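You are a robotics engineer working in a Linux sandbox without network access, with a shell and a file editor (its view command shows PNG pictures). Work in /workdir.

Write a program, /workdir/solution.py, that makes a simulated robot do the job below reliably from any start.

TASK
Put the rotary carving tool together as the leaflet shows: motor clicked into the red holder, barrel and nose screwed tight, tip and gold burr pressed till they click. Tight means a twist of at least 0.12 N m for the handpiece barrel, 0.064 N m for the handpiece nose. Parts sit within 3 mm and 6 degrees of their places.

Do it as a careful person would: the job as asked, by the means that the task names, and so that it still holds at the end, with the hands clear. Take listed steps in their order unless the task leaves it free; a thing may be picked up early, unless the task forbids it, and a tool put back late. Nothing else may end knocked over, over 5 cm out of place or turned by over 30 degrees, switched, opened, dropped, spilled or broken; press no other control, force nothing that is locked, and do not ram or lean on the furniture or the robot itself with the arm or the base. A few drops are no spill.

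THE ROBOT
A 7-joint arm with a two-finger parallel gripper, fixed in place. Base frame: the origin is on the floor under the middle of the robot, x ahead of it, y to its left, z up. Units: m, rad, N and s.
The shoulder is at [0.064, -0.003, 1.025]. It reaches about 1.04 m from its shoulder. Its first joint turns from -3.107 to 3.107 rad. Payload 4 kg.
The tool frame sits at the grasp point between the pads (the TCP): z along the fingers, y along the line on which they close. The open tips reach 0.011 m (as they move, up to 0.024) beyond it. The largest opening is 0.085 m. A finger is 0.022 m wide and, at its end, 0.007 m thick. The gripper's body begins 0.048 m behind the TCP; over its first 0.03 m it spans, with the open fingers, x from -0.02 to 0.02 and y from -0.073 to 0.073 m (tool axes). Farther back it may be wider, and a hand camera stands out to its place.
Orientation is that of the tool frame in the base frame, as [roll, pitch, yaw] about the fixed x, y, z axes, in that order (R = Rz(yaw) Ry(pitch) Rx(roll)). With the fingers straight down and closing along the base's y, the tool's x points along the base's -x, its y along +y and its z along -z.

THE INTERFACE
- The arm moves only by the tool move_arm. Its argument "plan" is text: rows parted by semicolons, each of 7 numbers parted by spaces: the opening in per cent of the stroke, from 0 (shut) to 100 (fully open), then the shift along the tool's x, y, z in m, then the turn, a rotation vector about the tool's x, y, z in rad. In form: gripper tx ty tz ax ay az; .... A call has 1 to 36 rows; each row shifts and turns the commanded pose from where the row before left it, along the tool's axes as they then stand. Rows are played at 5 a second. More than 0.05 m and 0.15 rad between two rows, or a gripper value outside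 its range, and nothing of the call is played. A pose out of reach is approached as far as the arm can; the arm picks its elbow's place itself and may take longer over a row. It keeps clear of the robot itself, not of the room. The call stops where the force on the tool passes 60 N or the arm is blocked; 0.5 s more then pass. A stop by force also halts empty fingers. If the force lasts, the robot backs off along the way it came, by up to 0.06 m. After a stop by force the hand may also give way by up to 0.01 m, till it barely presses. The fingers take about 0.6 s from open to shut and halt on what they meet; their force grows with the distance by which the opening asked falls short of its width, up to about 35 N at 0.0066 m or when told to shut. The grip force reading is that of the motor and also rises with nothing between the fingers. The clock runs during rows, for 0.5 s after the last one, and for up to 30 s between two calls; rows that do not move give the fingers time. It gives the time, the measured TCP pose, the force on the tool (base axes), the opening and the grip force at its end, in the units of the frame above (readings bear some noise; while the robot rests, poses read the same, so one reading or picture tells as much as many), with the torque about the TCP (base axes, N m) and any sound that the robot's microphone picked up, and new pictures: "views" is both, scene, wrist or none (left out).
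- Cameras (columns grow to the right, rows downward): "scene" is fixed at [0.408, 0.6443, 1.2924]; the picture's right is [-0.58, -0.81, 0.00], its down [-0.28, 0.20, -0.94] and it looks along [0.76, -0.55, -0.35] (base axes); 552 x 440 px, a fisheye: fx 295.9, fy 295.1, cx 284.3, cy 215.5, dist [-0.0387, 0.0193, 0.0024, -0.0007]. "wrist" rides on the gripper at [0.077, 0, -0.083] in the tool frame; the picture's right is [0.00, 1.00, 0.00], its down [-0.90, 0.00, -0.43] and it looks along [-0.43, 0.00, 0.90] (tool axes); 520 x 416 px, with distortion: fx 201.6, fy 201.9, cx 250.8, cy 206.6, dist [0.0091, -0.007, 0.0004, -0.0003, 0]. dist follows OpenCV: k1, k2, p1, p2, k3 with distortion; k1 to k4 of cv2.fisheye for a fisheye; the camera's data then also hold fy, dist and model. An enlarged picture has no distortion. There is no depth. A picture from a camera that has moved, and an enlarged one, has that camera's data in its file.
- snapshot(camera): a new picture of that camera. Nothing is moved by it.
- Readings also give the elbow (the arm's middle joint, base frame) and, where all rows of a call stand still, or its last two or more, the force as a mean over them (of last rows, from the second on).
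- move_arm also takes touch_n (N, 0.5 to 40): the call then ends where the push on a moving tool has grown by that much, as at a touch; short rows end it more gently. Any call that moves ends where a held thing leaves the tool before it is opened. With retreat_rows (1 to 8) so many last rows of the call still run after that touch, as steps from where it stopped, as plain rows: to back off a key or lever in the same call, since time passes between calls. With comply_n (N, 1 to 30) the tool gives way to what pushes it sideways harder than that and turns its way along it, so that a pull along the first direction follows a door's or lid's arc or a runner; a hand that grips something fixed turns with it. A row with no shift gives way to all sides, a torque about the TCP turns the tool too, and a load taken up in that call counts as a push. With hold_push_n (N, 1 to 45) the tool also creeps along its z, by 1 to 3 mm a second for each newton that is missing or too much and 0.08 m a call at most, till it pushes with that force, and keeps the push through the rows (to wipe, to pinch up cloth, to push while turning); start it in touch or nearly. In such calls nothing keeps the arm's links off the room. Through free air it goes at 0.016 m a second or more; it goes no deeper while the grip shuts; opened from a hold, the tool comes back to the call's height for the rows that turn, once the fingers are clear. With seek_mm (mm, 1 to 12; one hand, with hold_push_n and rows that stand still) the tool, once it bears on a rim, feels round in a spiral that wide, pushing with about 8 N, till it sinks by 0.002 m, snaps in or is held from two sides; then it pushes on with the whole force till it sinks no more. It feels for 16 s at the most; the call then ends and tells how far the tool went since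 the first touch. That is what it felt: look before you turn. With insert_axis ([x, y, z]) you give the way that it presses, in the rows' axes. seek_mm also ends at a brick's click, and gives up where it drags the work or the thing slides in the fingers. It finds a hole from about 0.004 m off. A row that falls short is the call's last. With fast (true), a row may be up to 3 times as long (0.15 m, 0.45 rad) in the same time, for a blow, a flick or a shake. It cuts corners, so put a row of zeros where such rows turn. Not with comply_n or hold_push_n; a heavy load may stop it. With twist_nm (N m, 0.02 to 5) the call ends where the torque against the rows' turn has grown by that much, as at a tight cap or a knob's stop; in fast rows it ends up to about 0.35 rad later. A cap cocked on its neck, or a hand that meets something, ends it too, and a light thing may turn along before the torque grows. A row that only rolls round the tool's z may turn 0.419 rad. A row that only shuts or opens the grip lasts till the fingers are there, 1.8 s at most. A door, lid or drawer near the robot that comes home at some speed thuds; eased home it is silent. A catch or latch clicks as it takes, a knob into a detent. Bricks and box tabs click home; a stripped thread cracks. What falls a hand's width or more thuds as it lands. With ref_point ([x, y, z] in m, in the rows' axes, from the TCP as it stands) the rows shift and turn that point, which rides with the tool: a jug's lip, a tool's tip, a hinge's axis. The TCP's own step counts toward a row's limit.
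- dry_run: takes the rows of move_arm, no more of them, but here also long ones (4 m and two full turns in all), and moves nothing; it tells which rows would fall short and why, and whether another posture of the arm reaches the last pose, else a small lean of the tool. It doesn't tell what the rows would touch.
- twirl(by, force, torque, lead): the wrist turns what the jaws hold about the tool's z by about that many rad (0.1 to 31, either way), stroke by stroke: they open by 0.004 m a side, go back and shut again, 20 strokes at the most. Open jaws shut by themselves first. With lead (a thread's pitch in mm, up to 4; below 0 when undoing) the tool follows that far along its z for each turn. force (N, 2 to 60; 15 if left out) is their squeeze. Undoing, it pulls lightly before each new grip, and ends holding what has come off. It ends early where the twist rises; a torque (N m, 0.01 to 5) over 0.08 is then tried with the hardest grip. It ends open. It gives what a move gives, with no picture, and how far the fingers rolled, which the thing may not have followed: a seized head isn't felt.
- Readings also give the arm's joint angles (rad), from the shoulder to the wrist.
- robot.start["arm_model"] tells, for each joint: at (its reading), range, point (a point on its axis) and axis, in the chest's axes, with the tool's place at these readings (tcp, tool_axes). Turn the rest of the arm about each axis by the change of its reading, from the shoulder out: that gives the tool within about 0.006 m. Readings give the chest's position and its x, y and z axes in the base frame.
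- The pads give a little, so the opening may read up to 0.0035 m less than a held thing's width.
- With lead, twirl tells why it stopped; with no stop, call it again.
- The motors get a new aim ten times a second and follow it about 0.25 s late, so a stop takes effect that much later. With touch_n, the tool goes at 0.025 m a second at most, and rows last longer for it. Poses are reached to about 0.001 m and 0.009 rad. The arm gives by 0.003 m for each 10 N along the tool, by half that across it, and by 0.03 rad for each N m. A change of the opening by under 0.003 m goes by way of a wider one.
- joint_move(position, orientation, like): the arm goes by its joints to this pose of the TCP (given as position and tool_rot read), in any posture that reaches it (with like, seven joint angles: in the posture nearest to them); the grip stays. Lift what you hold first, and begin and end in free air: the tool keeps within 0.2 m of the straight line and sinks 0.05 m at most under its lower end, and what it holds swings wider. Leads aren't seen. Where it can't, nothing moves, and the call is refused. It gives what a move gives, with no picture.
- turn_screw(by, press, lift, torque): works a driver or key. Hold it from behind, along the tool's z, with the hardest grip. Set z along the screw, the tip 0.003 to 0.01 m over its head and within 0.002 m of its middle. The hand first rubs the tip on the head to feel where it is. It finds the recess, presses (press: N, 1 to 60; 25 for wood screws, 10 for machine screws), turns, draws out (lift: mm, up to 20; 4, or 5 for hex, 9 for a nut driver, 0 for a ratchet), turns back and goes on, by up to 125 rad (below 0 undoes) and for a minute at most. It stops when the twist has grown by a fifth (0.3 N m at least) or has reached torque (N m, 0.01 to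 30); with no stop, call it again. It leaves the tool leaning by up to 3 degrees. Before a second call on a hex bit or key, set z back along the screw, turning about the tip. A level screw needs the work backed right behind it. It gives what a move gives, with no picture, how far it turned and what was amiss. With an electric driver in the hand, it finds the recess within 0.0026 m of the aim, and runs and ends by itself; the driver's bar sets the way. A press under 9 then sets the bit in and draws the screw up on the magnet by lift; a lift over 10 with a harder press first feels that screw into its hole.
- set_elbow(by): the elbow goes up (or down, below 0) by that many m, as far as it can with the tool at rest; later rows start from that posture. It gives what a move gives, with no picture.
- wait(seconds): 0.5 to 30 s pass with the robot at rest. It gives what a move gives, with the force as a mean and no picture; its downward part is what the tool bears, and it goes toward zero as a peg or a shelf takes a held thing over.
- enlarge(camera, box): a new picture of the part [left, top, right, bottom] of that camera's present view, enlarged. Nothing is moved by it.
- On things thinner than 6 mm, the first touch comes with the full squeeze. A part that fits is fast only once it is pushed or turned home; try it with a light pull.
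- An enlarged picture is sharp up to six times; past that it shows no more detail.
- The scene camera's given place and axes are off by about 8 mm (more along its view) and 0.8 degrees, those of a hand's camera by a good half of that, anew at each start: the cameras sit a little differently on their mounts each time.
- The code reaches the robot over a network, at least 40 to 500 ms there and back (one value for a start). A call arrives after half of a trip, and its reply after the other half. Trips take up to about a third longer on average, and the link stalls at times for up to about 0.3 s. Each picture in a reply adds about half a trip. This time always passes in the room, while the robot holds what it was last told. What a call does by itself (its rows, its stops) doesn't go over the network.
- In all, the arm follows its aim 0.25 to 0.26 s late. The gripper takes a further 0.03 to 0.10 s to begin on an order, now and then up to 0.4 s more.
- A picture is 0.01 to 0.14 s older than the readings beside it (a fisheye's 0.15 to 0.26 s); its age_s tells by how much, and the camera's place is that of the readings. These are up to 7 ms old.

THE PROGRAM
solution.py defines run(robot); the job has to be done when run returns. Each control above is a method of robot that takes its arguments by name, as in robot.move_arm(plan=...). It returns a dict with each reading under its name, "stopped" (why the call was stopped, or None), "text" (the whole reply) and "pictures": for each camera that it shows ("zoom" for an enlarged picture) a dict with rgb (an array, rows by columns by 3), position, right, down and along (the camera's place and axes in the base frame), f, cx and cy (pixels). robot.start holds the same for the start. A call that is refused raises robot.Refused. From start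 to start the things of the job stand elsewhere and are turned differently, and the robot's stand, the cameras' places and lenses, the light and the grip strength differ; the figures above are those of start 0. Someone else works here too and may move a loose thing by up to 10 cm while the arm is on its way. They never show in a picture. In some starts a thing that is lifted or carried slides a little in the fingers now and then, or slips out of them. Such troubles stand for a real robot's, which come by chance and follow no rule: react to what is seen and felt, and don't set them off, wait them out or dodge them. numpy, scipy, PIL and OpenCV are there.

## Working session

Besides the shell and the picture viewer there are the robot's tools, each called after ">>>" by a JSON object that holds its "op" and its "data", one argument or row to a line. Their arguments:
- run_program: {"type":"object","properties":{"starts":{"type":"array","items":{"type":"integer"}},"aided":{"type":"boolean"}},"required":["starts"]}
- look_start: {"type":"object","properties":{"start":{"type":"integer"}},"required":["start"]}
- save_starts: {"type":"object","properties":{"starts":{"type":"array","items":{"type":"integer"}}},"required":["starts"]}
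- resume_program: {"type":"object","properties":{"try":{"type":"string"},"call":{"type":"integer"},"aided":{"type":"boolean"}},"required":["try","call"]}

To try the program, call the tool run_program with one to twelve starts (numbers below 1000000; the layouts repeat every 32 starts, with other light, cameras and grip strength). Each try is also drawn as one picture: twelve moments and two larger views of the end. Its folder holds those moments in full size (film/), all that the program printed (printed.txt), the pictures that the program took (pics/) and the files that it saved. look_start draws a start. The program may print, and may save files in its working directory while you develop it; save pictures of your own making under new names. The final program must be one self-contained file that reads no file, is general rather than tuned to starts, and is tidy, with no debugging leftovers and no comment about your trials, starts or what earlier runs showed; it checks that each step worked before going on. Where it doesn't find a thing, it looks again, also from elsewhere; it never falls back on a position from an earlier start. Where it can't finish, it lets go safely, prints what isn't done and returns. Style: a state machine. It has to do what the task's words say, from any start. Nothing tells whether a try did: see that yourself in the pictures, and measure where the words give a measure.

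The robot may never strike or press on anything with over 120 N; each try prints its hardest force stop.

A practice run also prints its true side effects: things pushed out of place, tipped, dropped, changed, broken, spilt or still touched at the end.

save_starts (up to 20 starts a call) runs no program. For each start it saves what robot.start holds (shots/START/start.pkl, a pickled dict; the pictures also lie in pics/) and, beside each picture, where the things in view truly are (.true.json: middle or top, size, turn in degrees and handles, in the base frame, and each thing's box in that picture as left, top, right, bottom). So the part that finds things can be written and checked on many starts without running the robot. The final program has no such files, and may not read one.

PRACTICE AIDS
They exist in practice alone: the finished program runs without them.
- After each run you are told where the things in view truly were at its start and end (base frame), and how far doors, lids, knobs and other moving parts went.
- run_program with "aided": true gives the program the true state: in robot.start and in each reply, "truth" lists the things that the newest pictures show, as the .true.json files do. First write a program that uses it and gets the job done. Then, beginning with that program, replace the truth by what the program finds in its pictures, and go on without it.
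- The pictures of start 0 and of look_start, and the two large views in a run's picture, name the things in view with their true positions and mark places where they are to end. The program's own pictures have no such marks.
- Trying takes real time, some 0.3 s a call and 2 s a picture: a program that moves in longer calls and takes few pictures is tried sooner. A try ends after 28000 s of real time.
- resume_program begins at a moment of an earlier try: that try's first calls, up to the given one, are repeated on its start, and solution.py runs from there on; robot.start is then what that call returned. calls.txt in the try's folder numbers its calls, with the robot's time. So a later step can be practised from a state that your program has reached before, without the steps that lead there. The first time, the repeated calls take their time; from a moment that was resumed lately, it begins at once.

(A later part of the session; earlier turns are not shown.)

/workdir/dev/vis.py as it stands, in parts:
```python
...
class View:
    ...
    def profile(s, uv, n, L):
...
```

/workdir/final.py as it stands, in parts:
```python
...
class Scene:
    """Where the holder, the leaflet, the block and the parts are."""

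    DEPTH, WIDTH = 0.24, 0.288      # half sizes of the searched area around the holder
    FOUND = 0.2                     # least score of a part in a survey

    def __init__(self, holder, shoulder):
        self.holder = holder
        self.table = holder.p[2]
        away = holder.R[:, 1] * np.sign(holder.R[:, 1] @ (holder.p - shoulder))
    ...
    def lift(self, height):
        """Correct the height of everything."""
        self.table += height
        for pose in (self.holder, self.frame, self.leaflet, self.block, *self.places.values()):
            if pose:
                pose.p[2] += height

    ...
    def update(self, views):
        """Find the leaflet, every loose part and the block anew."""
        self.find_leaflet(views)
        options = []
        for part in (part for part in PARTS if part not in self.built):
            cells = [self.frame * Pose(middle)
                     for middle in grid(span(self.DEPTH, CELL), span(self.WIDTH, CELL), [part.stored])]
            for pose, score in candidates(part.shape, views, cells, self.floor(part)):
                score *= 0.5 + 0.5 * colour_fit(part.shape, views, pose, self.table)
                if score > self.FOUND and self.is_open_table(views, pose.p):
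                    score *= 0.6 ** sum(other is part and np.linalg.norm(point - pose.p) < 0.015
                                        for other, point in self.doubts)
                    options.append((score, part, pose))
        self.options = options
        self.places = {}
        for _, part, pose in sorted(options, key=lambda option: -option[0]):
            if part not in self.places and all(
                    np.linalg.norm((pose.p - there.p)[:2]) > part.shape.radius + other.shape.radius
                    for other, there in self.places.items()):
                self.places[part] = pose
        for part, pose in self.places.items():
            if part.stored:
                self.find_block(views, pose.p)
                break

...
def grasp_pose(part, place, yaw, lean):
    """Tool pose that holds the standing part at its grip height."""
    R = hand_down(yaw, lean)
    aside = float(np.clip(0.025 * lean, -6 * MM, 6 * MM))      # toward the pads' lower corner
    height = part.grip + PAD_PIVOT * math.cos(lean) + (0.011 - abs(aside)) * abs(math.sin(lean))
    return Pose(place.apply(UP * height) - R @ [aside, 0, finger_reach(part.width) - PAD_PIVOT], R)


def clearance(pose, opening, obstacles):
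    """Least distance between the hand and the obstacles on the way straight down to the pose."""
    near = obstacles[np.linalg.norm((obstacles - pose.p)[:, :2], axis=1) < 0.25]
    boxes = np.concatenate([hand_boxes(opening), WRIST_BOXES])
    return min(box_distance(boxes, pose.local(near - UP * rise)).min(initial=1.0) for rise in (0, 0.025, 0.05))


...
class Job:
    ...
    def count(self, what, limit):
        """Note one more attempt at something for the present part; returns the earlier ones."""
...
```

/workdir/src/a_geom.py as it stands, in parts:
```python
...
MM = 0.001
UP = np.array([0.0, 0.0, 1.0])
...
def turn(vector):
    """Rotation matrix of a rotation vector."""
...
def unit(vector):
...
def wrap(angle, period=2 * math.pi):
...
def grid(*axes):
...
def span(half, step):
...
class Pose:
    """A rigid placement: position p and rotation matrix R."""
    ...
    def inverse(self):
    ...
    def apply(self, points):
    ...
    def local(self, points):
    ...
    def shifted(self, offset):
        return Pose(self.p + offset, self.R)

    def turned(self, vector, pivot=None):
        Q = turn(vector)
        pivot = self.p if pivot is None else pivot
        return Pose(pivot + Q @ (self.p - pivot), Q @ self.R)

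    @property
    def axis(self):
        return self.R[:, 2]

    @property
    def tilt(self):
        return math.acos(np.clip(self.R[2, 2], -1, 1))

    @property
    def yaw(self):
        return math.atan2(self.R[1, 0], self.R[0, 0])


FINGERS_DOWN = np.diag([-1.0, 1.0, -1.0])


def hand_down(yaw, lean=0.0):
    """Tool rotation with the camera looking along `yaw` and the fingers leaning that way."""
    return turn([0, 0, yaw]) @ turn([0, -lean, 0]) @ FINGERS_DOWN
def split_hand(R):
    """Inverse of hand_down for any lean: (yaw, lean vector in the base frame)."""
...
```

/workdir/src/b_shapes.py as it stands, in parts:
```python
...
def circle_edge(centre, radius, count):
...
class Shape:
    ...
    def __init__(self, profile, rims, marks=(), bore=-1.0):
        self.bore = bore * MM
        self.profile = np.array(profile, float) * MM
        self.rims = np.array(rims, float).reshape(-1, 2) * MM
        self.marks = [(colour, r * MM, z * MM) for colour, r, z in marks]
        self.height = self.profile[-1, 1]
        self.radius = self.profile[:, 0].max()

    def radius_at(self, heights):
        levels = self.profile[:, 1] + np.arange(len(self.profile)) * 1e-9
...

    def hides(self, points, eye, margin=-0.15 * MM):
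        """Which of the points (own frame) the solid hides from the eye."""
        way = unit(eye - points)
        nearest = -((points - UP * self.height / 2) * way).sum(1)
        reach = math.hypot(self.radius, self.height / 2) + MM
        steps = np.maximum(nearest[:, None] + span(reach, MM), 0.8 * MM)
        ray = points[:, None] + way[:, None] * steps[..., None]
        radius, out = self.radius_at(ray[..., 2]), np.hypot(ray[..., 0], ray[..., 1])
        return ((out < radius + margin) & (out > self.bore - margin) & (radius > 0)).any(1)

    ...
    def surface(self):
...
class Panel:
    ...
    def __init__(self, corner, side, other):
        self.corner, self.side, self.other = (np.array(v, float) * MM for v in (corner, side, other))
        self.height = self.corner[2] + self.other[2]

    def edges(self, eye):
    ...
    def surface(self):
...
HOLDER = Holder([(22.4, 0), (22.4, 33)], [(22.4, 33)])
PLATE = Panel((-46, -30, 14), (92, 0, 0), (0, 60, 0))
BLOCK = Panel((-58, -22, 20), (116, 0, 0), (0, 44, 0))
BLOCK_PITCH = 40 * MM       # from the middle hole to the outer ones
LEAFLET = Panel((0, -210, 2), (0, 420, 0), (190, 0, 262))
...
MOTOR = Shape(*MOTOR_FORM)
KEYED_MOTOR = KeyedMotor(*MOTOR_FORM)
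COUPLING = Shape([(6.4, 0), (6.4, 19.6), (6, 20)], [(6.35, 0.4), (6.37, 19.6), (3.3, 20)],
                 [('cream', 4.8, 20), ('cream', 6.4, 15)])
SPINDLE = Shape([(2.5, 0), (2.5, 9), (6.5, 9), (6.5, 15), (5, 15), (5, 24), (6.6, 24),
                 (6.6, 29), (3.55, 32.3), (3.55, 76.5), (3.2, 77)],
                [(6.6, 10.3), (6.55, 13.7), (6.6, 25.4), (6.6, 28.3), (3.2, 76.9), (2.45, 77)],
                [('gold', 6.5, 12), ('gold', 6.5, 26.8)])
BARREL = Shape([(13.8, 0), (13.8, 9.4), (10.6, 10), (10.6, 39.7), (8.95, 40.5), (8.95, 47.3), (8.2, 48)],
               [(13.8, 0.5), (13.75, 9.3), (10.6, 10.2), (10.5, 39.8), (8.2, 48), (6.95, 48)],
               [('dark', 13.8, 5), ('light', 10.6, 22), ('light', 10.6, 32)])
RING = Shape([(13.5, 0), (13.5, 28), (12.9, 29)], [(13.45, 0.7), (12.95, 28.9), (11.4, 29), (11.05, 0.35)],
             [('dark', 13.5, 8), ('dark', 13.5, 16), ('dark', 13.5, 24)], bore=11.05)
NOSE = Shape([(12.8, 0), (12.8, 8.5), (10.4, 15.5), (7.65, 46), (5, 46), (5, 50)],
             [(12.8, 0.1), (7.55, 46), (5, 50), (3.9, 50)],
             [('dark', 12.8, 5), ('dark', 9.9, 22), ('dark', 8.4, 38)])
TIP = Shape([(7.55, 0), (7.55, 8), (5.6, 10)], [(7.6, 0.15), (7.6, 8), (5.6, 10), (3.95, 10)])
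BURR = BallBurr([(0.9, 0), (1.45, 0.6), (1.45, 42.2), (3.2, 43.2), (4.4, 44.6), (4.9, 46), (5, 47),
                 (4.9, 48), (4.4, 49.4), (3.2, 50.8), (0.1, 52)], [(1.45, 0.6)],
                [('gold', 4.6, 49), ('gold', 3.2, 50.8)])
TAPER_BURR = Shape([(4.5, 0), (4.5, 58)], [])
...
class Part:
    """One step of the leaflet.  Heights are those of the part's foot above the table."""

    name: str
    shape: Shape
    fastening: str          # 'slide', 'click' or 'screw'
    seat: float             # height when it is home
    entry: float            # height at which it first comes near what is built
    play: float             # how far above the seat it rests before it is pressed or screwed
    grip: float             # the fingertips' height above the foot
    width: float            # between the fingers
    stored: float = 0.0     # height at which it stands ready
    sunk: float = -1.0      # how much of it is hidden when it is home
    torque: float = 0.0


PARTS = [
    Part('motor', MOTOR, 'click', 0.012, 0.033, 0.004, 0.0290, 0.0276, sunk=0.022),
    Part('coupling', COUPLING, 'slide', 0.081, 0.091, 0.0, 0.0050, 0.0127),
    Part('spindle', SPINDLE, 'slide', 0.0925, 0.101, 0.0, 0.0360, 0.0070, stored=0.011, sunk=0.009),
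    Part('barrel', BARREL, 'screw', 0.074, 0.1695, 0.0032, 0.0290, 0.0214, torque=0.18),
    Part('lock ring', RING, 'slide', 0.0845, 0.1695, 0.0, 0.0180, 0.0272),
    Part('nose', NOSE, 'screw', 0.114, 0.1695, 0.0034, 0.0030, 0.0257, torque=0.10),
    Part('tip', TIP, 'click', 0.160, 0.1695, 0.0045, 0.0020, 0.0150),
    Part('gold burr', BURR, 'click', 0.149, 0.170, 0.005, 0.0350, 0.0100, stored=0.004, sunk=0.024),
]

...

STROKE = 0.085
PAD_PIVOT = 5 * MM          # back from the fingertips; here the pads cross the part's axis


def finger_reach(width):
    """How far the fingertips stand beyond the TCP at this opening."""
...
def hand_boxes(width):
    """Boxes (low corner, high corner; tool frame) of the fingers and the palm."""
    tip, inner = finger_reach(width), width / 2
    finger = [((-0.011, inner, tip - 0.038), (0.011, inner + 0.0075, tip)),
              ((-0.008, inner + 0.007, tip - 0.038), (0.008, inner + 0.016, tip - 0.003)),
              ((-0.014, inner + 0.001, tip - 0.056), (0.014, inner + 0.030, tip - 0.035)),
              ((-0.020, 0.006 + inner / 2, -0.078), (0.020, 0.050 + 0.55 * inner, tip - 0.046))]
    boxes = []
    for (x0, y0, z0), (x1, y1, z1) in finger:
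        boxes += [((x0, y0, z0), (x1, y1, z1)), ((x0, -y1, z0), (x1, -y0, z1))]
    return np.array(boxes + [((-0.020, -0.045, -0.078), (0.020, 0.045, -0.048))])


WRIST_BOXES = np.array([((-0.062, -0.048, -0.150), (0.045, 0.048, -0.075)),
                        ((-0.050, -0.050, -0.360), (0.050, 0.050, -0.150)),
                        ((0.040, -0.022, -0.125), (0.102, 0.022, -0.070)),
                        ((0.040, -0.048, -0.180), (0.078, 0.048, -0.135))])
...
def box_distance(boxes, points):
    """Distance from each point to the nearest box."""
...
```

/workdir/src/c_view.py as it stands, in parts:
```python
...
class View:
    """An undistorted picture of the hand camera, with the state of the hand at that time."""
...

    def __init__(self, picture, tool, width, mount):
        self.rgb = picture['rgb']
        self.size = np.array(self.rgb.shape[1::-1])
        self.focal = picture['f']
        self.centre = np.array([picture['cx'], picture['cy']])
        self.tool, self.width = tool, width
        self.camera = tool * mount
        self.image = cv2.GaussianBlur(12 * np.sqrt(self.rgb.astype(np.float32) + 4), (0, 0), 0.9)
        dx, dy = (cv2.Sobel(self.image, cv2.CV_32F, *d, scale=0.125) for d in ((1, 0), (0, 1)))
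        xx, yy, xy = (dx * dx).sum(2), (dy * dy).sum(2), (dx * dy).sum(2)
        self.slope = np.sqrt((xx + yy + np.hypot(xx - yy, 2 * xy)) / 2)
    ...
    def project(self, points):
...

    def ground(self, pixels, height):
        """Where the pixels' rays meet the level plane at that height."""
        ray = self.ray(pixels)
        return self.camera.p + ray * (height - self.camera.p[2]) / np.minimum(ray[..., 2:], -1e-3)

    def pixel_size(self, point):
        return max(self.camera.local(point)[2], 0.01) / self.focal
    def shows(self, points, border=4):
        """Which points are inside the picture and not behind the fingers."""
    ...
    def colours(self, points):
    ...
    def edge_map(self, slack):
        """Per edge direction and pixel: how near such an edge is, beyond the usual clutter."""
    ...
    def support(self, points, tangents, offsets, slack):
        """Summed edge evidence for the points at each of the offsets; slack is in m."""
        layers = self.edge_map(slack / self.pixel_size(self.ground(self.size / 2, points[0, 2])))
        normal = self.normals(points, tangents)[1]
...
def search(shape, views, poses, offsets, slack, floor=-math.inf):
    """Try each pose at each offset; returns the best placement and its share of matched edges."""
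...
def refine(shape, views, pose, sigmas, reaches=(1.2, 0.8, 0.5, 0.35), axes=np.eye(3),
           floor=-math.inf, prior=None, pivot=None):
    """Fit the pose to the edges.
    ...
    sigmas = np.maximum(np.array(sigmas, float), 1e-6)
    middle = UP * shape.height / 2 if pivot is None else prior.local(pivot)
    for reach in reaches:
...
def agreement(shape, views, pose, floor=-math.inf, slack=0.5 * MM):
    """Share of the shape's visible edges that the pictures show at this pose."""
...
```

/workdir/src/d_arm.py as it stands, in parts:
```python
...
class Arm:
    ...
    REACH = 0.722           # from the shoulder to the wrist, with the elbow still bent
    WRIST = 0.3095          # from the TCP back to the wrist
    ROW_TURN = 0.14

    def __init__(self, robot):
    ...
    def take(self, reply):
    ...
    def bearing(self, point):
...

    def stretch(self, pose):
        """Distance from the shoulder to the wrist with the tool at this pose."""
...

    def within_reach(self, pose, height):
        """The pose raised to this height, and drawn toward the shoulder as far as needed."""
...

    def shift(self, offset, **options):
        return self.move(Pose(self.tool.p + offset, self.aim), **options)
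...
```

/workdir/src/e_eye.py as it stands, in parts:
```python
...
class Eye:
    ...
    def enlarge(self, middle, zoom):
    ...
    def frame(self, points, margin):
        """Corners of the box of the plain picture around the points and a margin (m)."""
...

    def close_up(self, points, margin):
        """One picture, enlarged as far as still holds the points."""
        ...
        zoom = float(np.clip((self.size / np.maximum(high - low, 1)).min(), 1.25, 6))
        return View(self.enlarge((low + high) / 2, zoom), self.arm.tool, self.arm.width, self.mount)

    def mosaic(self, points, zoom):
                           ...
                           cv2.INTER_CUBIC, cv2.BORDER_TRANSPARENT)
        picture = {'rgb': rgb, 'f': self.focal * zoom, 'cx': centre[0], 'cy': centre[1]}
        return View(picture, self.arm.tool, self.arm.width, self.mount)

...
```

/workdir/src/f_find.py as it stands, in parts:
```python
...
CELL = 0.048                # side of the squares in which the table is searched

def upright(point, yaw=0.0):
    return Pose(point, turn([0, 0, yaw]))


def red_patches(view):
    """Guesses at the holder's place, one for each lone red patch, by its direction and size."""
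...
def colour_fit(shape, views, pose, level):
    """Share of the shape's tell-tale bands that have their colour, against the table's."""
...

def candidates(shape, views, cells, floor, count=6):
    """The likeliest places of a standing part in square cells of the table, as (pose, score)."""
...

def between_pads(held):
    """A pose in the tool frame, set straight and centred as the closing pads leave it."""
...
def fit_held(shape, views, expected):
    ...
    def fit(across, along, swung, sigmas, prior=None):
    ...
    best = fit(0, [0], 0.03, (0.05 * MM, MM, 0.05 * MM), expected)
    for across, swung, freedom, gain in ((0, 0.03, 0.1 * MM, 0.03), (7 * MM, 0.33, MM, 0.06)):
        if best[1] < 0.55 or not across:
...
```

View /tmp/v.png

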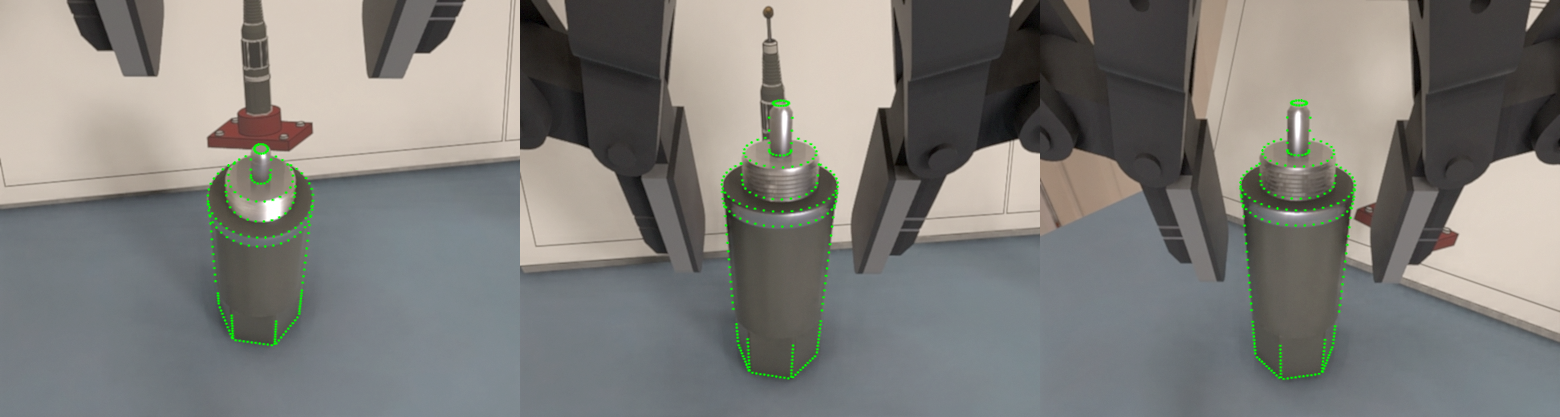

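```bash
cd /workdir && cp -r src /tmp/src_023 && python3 - <<'E'
import re
def sub(f, a, b, n=1):
    s = open(f).read(); assert s.count(a) >= 1, (f, a); assert n != 1 or s.count(a) == 1, (f, a, s.count(a)); open(f, 'w').write(s.replace(a, b))
# geometry
f='src/a_geom.py'
sub(f, '''    @property
    def yaw(self):
        return math.atan2(self.R[1, 0], self.R[0, 0])
''', '''    @property
    def yaw(self):
        return math.atan2(self.R[1, 0], self.R[0, 0])

    @property
    def lies(self):
        """Whether the z axis is far from the vertical."""
        return abs(self.R[2, 2]) < 0.8

    @property
    def heading(self):
        """The way that the z axis points if it lies."""
        return math.atan2(self.R[1, 2], self.R[0, 2]) if self.lies else 0.0


def upright(point, yaw=0.0):
    return Pose(point, turn([0, 0, yaw]))
''')
# shapes
f='src/b_shapes.py'
sub(f, '''        self.radius = self.profile[:, 0].max()
''', '''        self.radius = self.profile[:, 0].max()
        self.middle = UP * self.height / 2
''')
sub(f, '''    def hides(self, points, eye, margin=-0.15 * MM):''', '''    def fallen(self):
        """Its pose at rest on its side, with its middle over the origin and its top toward +x."""
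        heights = np.linspace(0, self.height, 200)
        balance = np.average(heights, weights=self.radius_at(heights) ** 2)
        pitches = span(0.25, 0.001)[:, None]
        radii, levels = self.profile.T
        lifts = (radii * np.cos(pitches) - (levels - balance) * np.sin(pitches)).max(1)
        R = turn([0, math.pi / 2 - pitches[lifts.argmin(), 0], 0])
        return Pose([-(R @ self.middle)[0], 0, lifts.min() - balance * R[2, 2]], R)

    def hides(self, points, eye, margin=-0.15 * MM):''')
sub(f, "nearest = -((points - UP * self.height / 2) * way).sum(1)", "nearest = -((points - self.middle) * way).sum(1)")
sub(f, "        self.height = self.corner[2] + self.other[2]\n", "        self.height = self.corner[2] + self.other[2]\n")
sub(f, '''    width: float            # between the fingers
''', '''    hold: float             # how far from the foot it can be pinched
    width: float            # between the fingers
''')
s=open(f).read(); i=s.index('PARTS = ['); j=s.index(']\n', s.index("'gold burr'"))
s=s[:i]+'''PARTS = [
    Part('motor', MOTOR, 'click', 0.012, 0.033, 0.004, 0.029, 0.056, 0.0276, sunk=0.022),
    Part('coupling', COUPLING, 'slide', 0.081, 0.091, 0.0, 0.005, 0.017, 0.0127),
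    Part('spindle', SPINDLE, 'slide', 0.0925, 0.101, 0.0, 0.036, 0.070, 0.0070, stored=0.011, sunk=0.009),
    Part('barrel', BARREL, 'screw', 0.074, 0.1695, 0.0032, 0.029, 0.038, 0.0214, torque=0.18),
    Part('lock ring', RING, 'slide', 0.0845, 0.1695, 0.0, 0.018, 0.026, 0.0272),
    Part('nose', NOSE, 'screw', 0.114, 0.1695, 0.0034, 0.003, 0.009, 0.0257, torque=0.10),
    Part('tip', TIP, 'click', 0.160, 0.1695, 0.001, 0.002, 0.008, 0.0150),
    Part('gold burr', BURR, 'click', 0.149, 0.170, 0.003, 0.035, 0.048, 0.0100, stored=0.004, sunk=0.024),
'''+s[j:]
open(f,'w').write(s)
sub(f, '''STROKE = 0.085
''', '''STROKE = 0.085
PAD_HALF = 0.011            # half the width of a pad
''')
sub(f, "finger = [((-0.011, inner, tip - 0.038), (0.011, inner + 0.0075, tip)),", "finger = [((-PAD_HALF, inner, tip - 0.038), (PAD_HALF, inner + 0.0075, tip)),")
# view
f='src/c_view.py'
sub(f, "def __init__(self, picture, tool, width, mount):", "def __init__(self, picture, tool, width, mount, subject):")
sub(f, '''        self.camera = tool * mount
''', '''        self.camera = tool * mount
        self.scale = self.pixel_size(subject)
''')
sub(f, '''    def ground(self, pixels, height):
        """Where the pixels' rays meet the level plane at that height."""
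        ray = self.ray(pixels)
        return self.camera.p + ray * (height - self.camera.p[2]) / np.minimum(ray[..., 2:], -1e-3)

''', '')
sub(f, "self.edge_map(slack / self.pixel_size(self.ground(self.size / 2, points[0, 2])))", "self.edge_map(slack / self.scale)")
sub(f, "middle = UP * shape.height / 2 if pivot is None else prior.local(pivot)", "middle = shape.middle if pivot is None else prior.local(pivot)")
# eye
f='src/e_eye.py'
sub(f, '''    def close_up(self, points, margin):''', '''    def view(self, picture, points):
        return View(picture, self.arm.tool, self.arm.width, self.mount, np.atleast_2d(points).mean(0))

    def close_up(self, points, margin):''')
sub(f, "return View(self.enlarge((low + high) / 2, zoom), self.arm.tool, self.arm.width, self.mount)", "return self.view(self.enlarge((low + high) / 2, zoom), points)")
sub(f, '''        picture = {'rgb': rgb, 'f': self.focal * zoom, 'cx': centre[0], 'cy': centre[1]}
        return View(picture, self.arm.tool, self.arm.width, self.mount)''', '''        return self.view({'rgb': rgb, 'f': self.focal * zoom, 'cx': centre[0], 'cy': centre[1]}, points)''')
# arm
f='src/d_arm.py'
sub(f, '''    WRIST = 0.3095          # from the TCP back to the wrist
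''', '''    WRIST = 0.3095          # from the TCP back to the wrist
    UPPER_ARM, FOREARM = 0.421, 0.314
''')
s=open(f).read(); i=s.index('    def stretch(self, pose):'); j=s.index('    def within_reach(')
s=s[:i]+'''    def wrist(self, pose):
        """From the shoulder to the wrist with the tool at this pose."""
        return pose.p - self.WRIST * pose.axis - self.shoulder

    def stretch(self, pose):
        return np.linalg.norm(self.wrist(pose))

    def bend(self, pose):
        """Angle between forearm and tool at this pose, with the elbow up."""
        way, length = unit(self.wrist(pose)), self.stretch(pose)
        along = min((self.UPPER_ARM ** 2 - self.FOREARM ** 2 + length ** 2) / (2 * length), self.UPPER_ARM)
        elbow = way * along + unit(UP - way * way[2]) * math.sqrt(self.UPPER_ARM ** 2 - along ** 2)
        return math.acos(unit(way * length - elbow) @ pose.axis)

    def plain_roll(self, pose):
        """Angle of the last joint at this pose, with the elbow up."""
        return wrap(split_hand(pose.R)[0] - self.bearing(pose.p) - math.pi)

    def roll_at(self, pose):
        """Expected angle of the last joint at this pose, and the yaw change that leads there."""
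        if self.tool.lies or pose.lies:
            return self.plain_roll(pose), wrap(split_hand(pose.R)[0] - split_hand(self.aim)[0])
        change = split_hand(pose.R)[0] - split_hand(self.aim)[0]
        swept = self.bearing(pose.p) - self.bearing(self.tool.p)
        roll = wrap(self.roll + change - swept)
        return roll, roll - self.roll + swept

    def reaches(self, pose):
        """Whether the arm can take the pose; a level hand is to point outward, camera up."""
        if self.stretch(pose) > self.REACH:
            return False
        if not pose.lies:
            return abs(self.roll_at(pose)[0]) <= self.ROLL_LIMIT
        return (pose.R[2, 0] > 0 and abs(wrap(pose.heading - self.bearing(pose.p))) < 1.0
                and math.hypot(*self.wrist(pose)[:2]) > 0.29 and self.bend(pose) < 1.9)

'''+s[j:]
open(f,'w').write(s)
sub(f, '''    def shift(self, offset, **options):''', '''    def fold(self, goal):
        """Go by the joints, which the change between a hanging and a level hand needs."""
        posture = [0.7, 0, 2.2, 0, -1.5, 0] if goal.lies else [0.6, 0, 1.2, 0, 1.35, self.plain_roll(goal)]
        try:
            self.take(self.robot.joint_move(position=goal.p.tolist(),
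                                            orientation=Rotation.from_matrix(goal.R).as_euler('xyz').tolist(),
                                            like=[self.bearing(goal.p), *posture]))
        except self.robot.Refused:
            return False
        return not self.stopped

    def shift(self, offset, **options):''')
# find
f='src/f_find.py'
sub(f, '''def upright(point, yaw=0.0):
    return Pose(point, turn([0, 0, yaw]))


''', '')
s=open(f).read(); i=s.index('def candidates('); j=s.index('def between_pads(')
s=s[:i]+'''def swivelled(shape, pose, half, step):
    """The pose, and if it lies also turned a little either way on the table."""
    middle = pose.apply(shape.middle)
    return [pose.turned(UP * angle, middle) for angle in (span(half, step) if pose.lies else [0])]


def candidates(shape, views, cells, postures, floor, count=6):
    """The likeliest places of a part in square cells of the table, as (pose, score)."""
    offsets = grid(span(CELL / 2, 2.4 * MM), span(CELL / 2, 2.4 * MM), [0])
    rough = [search(shape, views, [cell * posture for posture in postures], offsets @ cell.R.T, 1.7 * MM, floor)
             for cell in cells]
    fine = grid(span(3 * MM, 0.75 * MM), span(3 * MM, 0.75 * MM), [0])
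    found = []
    for pose, _ in sorted(rough, key=lambda item: -item[1])[:count]:
        pose, _ = search(shape, views, swivelled(shape, pose, 0.15, 0.03), fine, 0.8 * MM, floor)
        pose = refine(shape, views, pose, [2 * MM, 2 * MM, 0, 0, 0, 0.05 * pose.lies], (1.2, 0.8), floor=floor)
        found.append((pose, agreement(shape, views, pose, floor, 0.8 * MM)))
    return found


def fit_on_table(part, views, place, within, floor):
    """Fit the part near the place where it is thought to stand or lie: pose and score."""
    shape = part.keyed
    offsets = grid(span(within, 0.6 * MM), span(within, 0.6 * MM), [0])
    if place.lies:
        place, _ = search(part.shape, views, swivelled(shape, place, 0.2, 0.02), offsets, 0.6 * MM)
        turns = [0.05, 0, 0.05]
    else:
        turns = [0.03, 0.03, 0.05] if part.stored else [0, 0, 0.05]
    rolls = span(math.pi / 6, 0.04) if shape is KEYED_MOTOR else [0]
    pose, _ = search(shape, views, [place.turned(place.axis * roll) for roll in rolls], offsets, 0.6 * MM, floor)
    pose = refine(shape, views, pose, [2 * MM, 2 * MM, 0, *turns], axes=turn(UP * pose.heading), floor=floor)
    return pose, agreement(shape, views, pose, floor)


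'''+s[j:]
open(f,'w').write(s)
sub(f, "(7 * MM, 0.33, MM, 0.06)", "(7 * MM, 0.48, MM, 0.06)")
sub('src/b_shapes.py', '''    torque: float = 0.0

''', '''    torque: float = 0.0

    @property
    def keyed(self):
        """The shape with the edges that tell how it is turned."""
        return KEYED_MOTOR if self.shape is MOTOR else self.shape

''')
E
cat > src/g_scene.py <<'E'


# ---------------------------------------------------------------- the scene

class Scene:
    """Where the holder, the leaflet, the block and the parts are."""

    DEPTH, WIDTH = 0.24, 0.288      # half sizes of the searched area around the holder
    FOUND = 0.2                     # least score of a part in a survey
    SURE = 0.36                     # under this score a part is also looked for on its side

    def __init__(self, holder, shoulder):
        self.holder = holder
        self.table = holder.p[2]
        away = holder.R[:, 1] * np.sign(holder.R[:, 1] @ (holder.p - shoulder))
        self.frame = upright(holder.p, math.atan2(away[1], away[0]))
        self.leaflet = self.frame * Pose([0.17, 0, 0])
        self.block = None
        self.places = {}
        self.built = []
        self.doubts = []        # (part, pose) where a close look did not show the part

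    def lift(self, height):
        """Correct the height of everything."""
        self.table += height
        for pose in (self.holder, self.frame, self.leaflet, self.block, *self.places.values()):
            if pose:
                pose.p[2] += height

    def area(self):
        return self.frame.apply(grid([-self.DEPTH, self.DEPTH], [-self.WIDTH, self.WIDTH], [0, 0.05]))

    def on_axis(self, height):
        return self.holder.shifted(UP * height)

    def stack_top(self):
        return self.table + max([HOLDER.height] + [p.seat + p.shape.height for p in self.built])

    def floor(self, part, pose):
        """Below this height the block hides the part at this pose."""
        return self.table + BLOCK.height + MM if part.stored and not pose.lies else -math.inf

    def find_leaflet(self, views):
        offsets = grid(span(0.08, 2.5 * MM), span(0.07, 2.5 * MM), [0]) @ self.frame.R.T
        guesses = [(self.frame * Pose([0.21, 0, 0])).turned(UP * a) for a in span(0.21, 0.014)]
        pose, score = search(LEAFLET, views, guesses, offsets, 2.5 * MM)
        if score > self.FOUND:
            self.leaflet = pose

    def find_block(self, views, hole):
        offsets = grid(span(4 * MM, MM), span(4 * MM, MM), [0])
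        guesses = [upright([hole[0], hole[1], self.table], yaw) * Pose([BLOCK_PITCH, 0, 0])
                   for yaw in np.arange(0, 2 * math.pi, 0.03)]
        self.block, _ = search(BLOCK, views, guesses, offsets, 1.5 * MM)

    def is_table_around(self, views, point):
        """Whether some of a circle around the point has the colour of the table around the holder."""
        around = circle_edge(self.holder.p, 0.075, 48)[0]
        points = circle_edge(np.array([point[0], point[1], self.table]), 0.035, 24)[0]
        for view in views:
            ratio = np.log((view.colours(points) + 5) / (np.median(view.colours(around), axis=0) + 5))
            alike = (np.ptp(ratio, axis=1) < 0.22) & (np.abs(ratio.mean(1)) < 0.6)
            if np.mean(alike & view.shows(points)) > 0.2:
                return True
        return False

    def is_open_table(self, views, point):
        beside_plate = (np.abs(self.holder.local(point)[:2]) > np.abs(PLATE.corner[:2]) + 2 * MM).any()
        before, along = self.leaflet.local(point)[:2]
        return (beside_plate and (before < 0 or abs(along) > LEAFLET.side[1] / 2)
                and self.is_table_around(views, point))

    def sightings(self, views, part, cells, postures):
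        """Where the part may be in one of these postures, as (score, part, pose)."""
        found = []
        for pose, score in candidates(part.shape, views, cells, postures, self.floor(part, postures[0])):
            score *= 0.5 + 0.5 * colour_fit(part.shape, views, pose, self.table)
            if score > self.FOUND and self.is_open_table(views, pose.apply(part.shape.middle)):
                score *= 0.6 ** sum(other is part and there.lies == pose.lies
                                    and np.linalg.norm(there.p - pose.p) < 0.015 for other, there in self.doubts)
                found.append((score, part, pose))
        return found

    def assign(self, sightings):
        """Give each part its best sighting that no other part has a better claim to."""
        self.places = {}
        scores = collections.defaultdict(float)
        for score, part, pose in sorted(sightings, key=lambda sighting: -sighting[0]):
            if part not in self.places and not any(overlap(part.shape, pose, other.shape, there)
                                                   for other, there in self.places.items()):
                self.places[part], scores[part] = pose, score
        return scores

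    def update(self, views):
        """Find the leaflet, every loose part and the block anew."""
        self.find_leaflet(views)
        loose = [part for part in PARTS if part not in self.built]
        cells = [self.frame * Pose(middle) for middle in grid(span(self.DEPTH, CELL), span(self.WIDTH, CELL), [0])]
        found = [sighting for part in loose
                 for sighting in self.sightings(views, part, cells, [Pose(UP * part.stored)])]
        scores = self.assign(found)
        cells = [cell for cell in cells if is_busy(views, cell) and self.is_table_around(views, cell.p)]
        for part in (part for part in loose if scores[part] < self.SURE):
            headings = np.arange(0, 2 * math.pi, min(0.25, 7 * MM / part.shape.height))
            postures = [upright([0, 0, 0], heading) * part.shape.fallen() for heading in headings]
            found += self.sightings(views, part, cells, postures)
        self.assign(found)
        holes = [pose.p for part, pose in self.places.items() if part.stored and not pose.lies]
        if holes:
            self.find_block(views, holes[0])

    def obstacles(self, skip, stack):
        """Points on all but the part `skip`; stack: the parts to count as built, or None for no holder."""
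        things = [(PLATE, self.holder), (LEAFLET, self.leaflet)]
        things += [(part.shape, pose) for part, pose in self.places.items()
                   if part is not skip and part not in (stack or ())]
        if stack is not None:
            things += [(HOLDER, self.holder)] + [(part.shape, self.on_axis(part.seat)) for part in stack]
        if self.block:
            things += [(BLOCK, self.block), (TAPER_BURR, self.block)]
        return np.concatenate([pose.apply(shape.surface()) for shape, pose in things])

    def free_spot(self, part):
        """The place on the near side of the holder that is farthest from all but this part."""
        obstacles = self.obstacles(part, self.built)[:, :2]
        spots = [self.frame.apply(turn(UP * angle) @ [-away, 0, 0])
                 for away, angle in grid([0.11, 0.14, 0.17], span(1.2, 0.15))]
        return max(spots, key=lambda spot: np.linalg.norm(obstacles - spot[:2], axis=1).min())


# ---------------------------------------------------------------- choosing hand poses

YAWS = np.arange(0, 2 * math.pi, 0.13)
LEANS = span(0.48, 0.08)


def pinch(part, point, R, aside, back):
    """Tool pose that has the point between the pads, so far off their middle and back from their end."""
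    return Pose(point - R @ [aside, 0, finger_reach(part.width) - back], R)


def grasp_pose(part, place, yaw, lean=0.0):
    """Tool pose that holds the standing part at its grip height."""
    aside = float(np.clip(0.025 * lean, -6 * MM, 6 * MM))      # toward the pads' lower corner
    height = part.grip + PAD_PIVOT * math.cos(lean) + (PAD_HALF - abs(aside)) * abs(math.sin(lean))
    return pinch(part, place.apply(UP * height), hand_down(yaw, lean), aside, PAD_PIVOT)


def grasps(part, place, table):
    """The tool poses that hold the part; on one that lies, the pads keep off the table and its foot."""
    if not place.lies:
        return [grasp_pose(part, place, yaw, lean) for yaw, lean in grid(YAWS, LEANS)]
    poses = []
    for side, lean, aside in grid([0, math.pi], LEANS[::2], span(6 * MM, 3 * MM)):
        R = hand_down(place.heading + side, lean)
        corners = np.outer([-PAD_HALF - aside, PAD_HALF - aside], R[:, 0])
        room = place.apply(UP * part.hold)[2] + corners[:, 2].min() - table - 1.2 * MM
        back = min(room / math.cos(lean), 9 * MM)
        height = part.grip - ((corners + back * R[:, 2]) @ place.axis).min()
        if back > 3 * MM and height <= part.hold:
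            poses.append(pinch(part, place.apply(UP * height), R, aside, back))
    return poses


def grip_frame(part, place):
    """A level frame at the part's grip that follows the part over the table."""
    return upright(place.apply(UP * (part.grip + PAD_PIVOT)), place.heading)


def tool_poses(part, held, pose):
    """Tool poses that put the held part at the standing pose, for the turns about its axis that fit."""
    step = math.pi / 3 if part.shape is MOTOR else math.pi / 24
    return [pose.turned(UP * yaw) * held.inverse() for yaw in np.arange(0, 2 * math.pi - 0.01, step)]


def clearance(pose, opening, obstacles):
    """Least distance between the hand and the obstacles on the way straight down to the pose."""
    near = obstacles[np.linalg.norm((obstacles - pose.p)[:, :2], axis=1) < (0.42 if pose.lies else 0.25)]
    boxes = np.concatenate([hand_boxes(opening), WRIST_BOXES])
    wrist = min(pose.apply(grid(*box.T))[:, 2].min() for box in WRIST_BOXES) - obstacles[:, 2].min()
    return min(box_distance(boxes, pose.local(near - UP * rise)).min(initial=wrist - 5 * MM)
               for rise in (0, 0.025, 0.05))


def choose(arm, poses, opening, obstacles, above):
    """The pose that is in reach, also at the height `above`, clear, upright and soon reached."""
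    options = [(2 * np.linalg.norm(split_hand(pose.R)[1]) + 0.04 * abs(arm.roll_at(pose)[1]), pose)
               for pose in poses
               if arm.reaches(pose) and arm.reaches(pose.shifted(UP * (above - pose.p[2])))]
    least, best = math.inf, None
    for cost, pose in sorted(options, key=lambda option: option[0]):
        if cost >= least:
            break
        gap = clearance(pose, opening, obstacles)
        cost += 100 * max(0.0, 0.016 - gap)
        if gap > 2 * MM and cost < least:
            least, best = cost, pose
    return best
E
python3 - <<'E'
def sub(f, a, b):
    s = open(f).read(); assert s.count(a) == 1, (f, a, s.count(a)); open(f, 'w').write(s.replace(a, b))
f='/workdir/src/f_find.py'
sub(f, '''def swivelled(''', '''def is_busy(views, cell):
    """Whether a strong edge shows in this square of the table."""
    points = cell.apply(grid(span(CELL / 2, MM), span(CELL / 2, MM), [5 * MM]))
    for view in views:
        x, y = np.rint(view.project(points[view.shows(points)])).astype(int).T
        if (view.slope[y, x] > 4 * view.grain).sum() > 8:
            return True
    return False


def overlap(shape, pose, other, there):
    """Whether two parts would take up some of the same piece of the table."""
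    heights = [np.linspace(MM, s.height - MM, 9) for s in (shape, other)]
    first, second = (p.apply(np.outer(h, UP))[:, :2] for p, h in zip((pose, there), heights))
    apart = np.linalg.norm(first[:, None] - second, axis=2)
    return (apart < 0.8 * (shape.radius_at(heights[0])[:, None] + other.radius_at(heights[1]))).any()


def swivelled(''')
E
```

```text
(no output)
```

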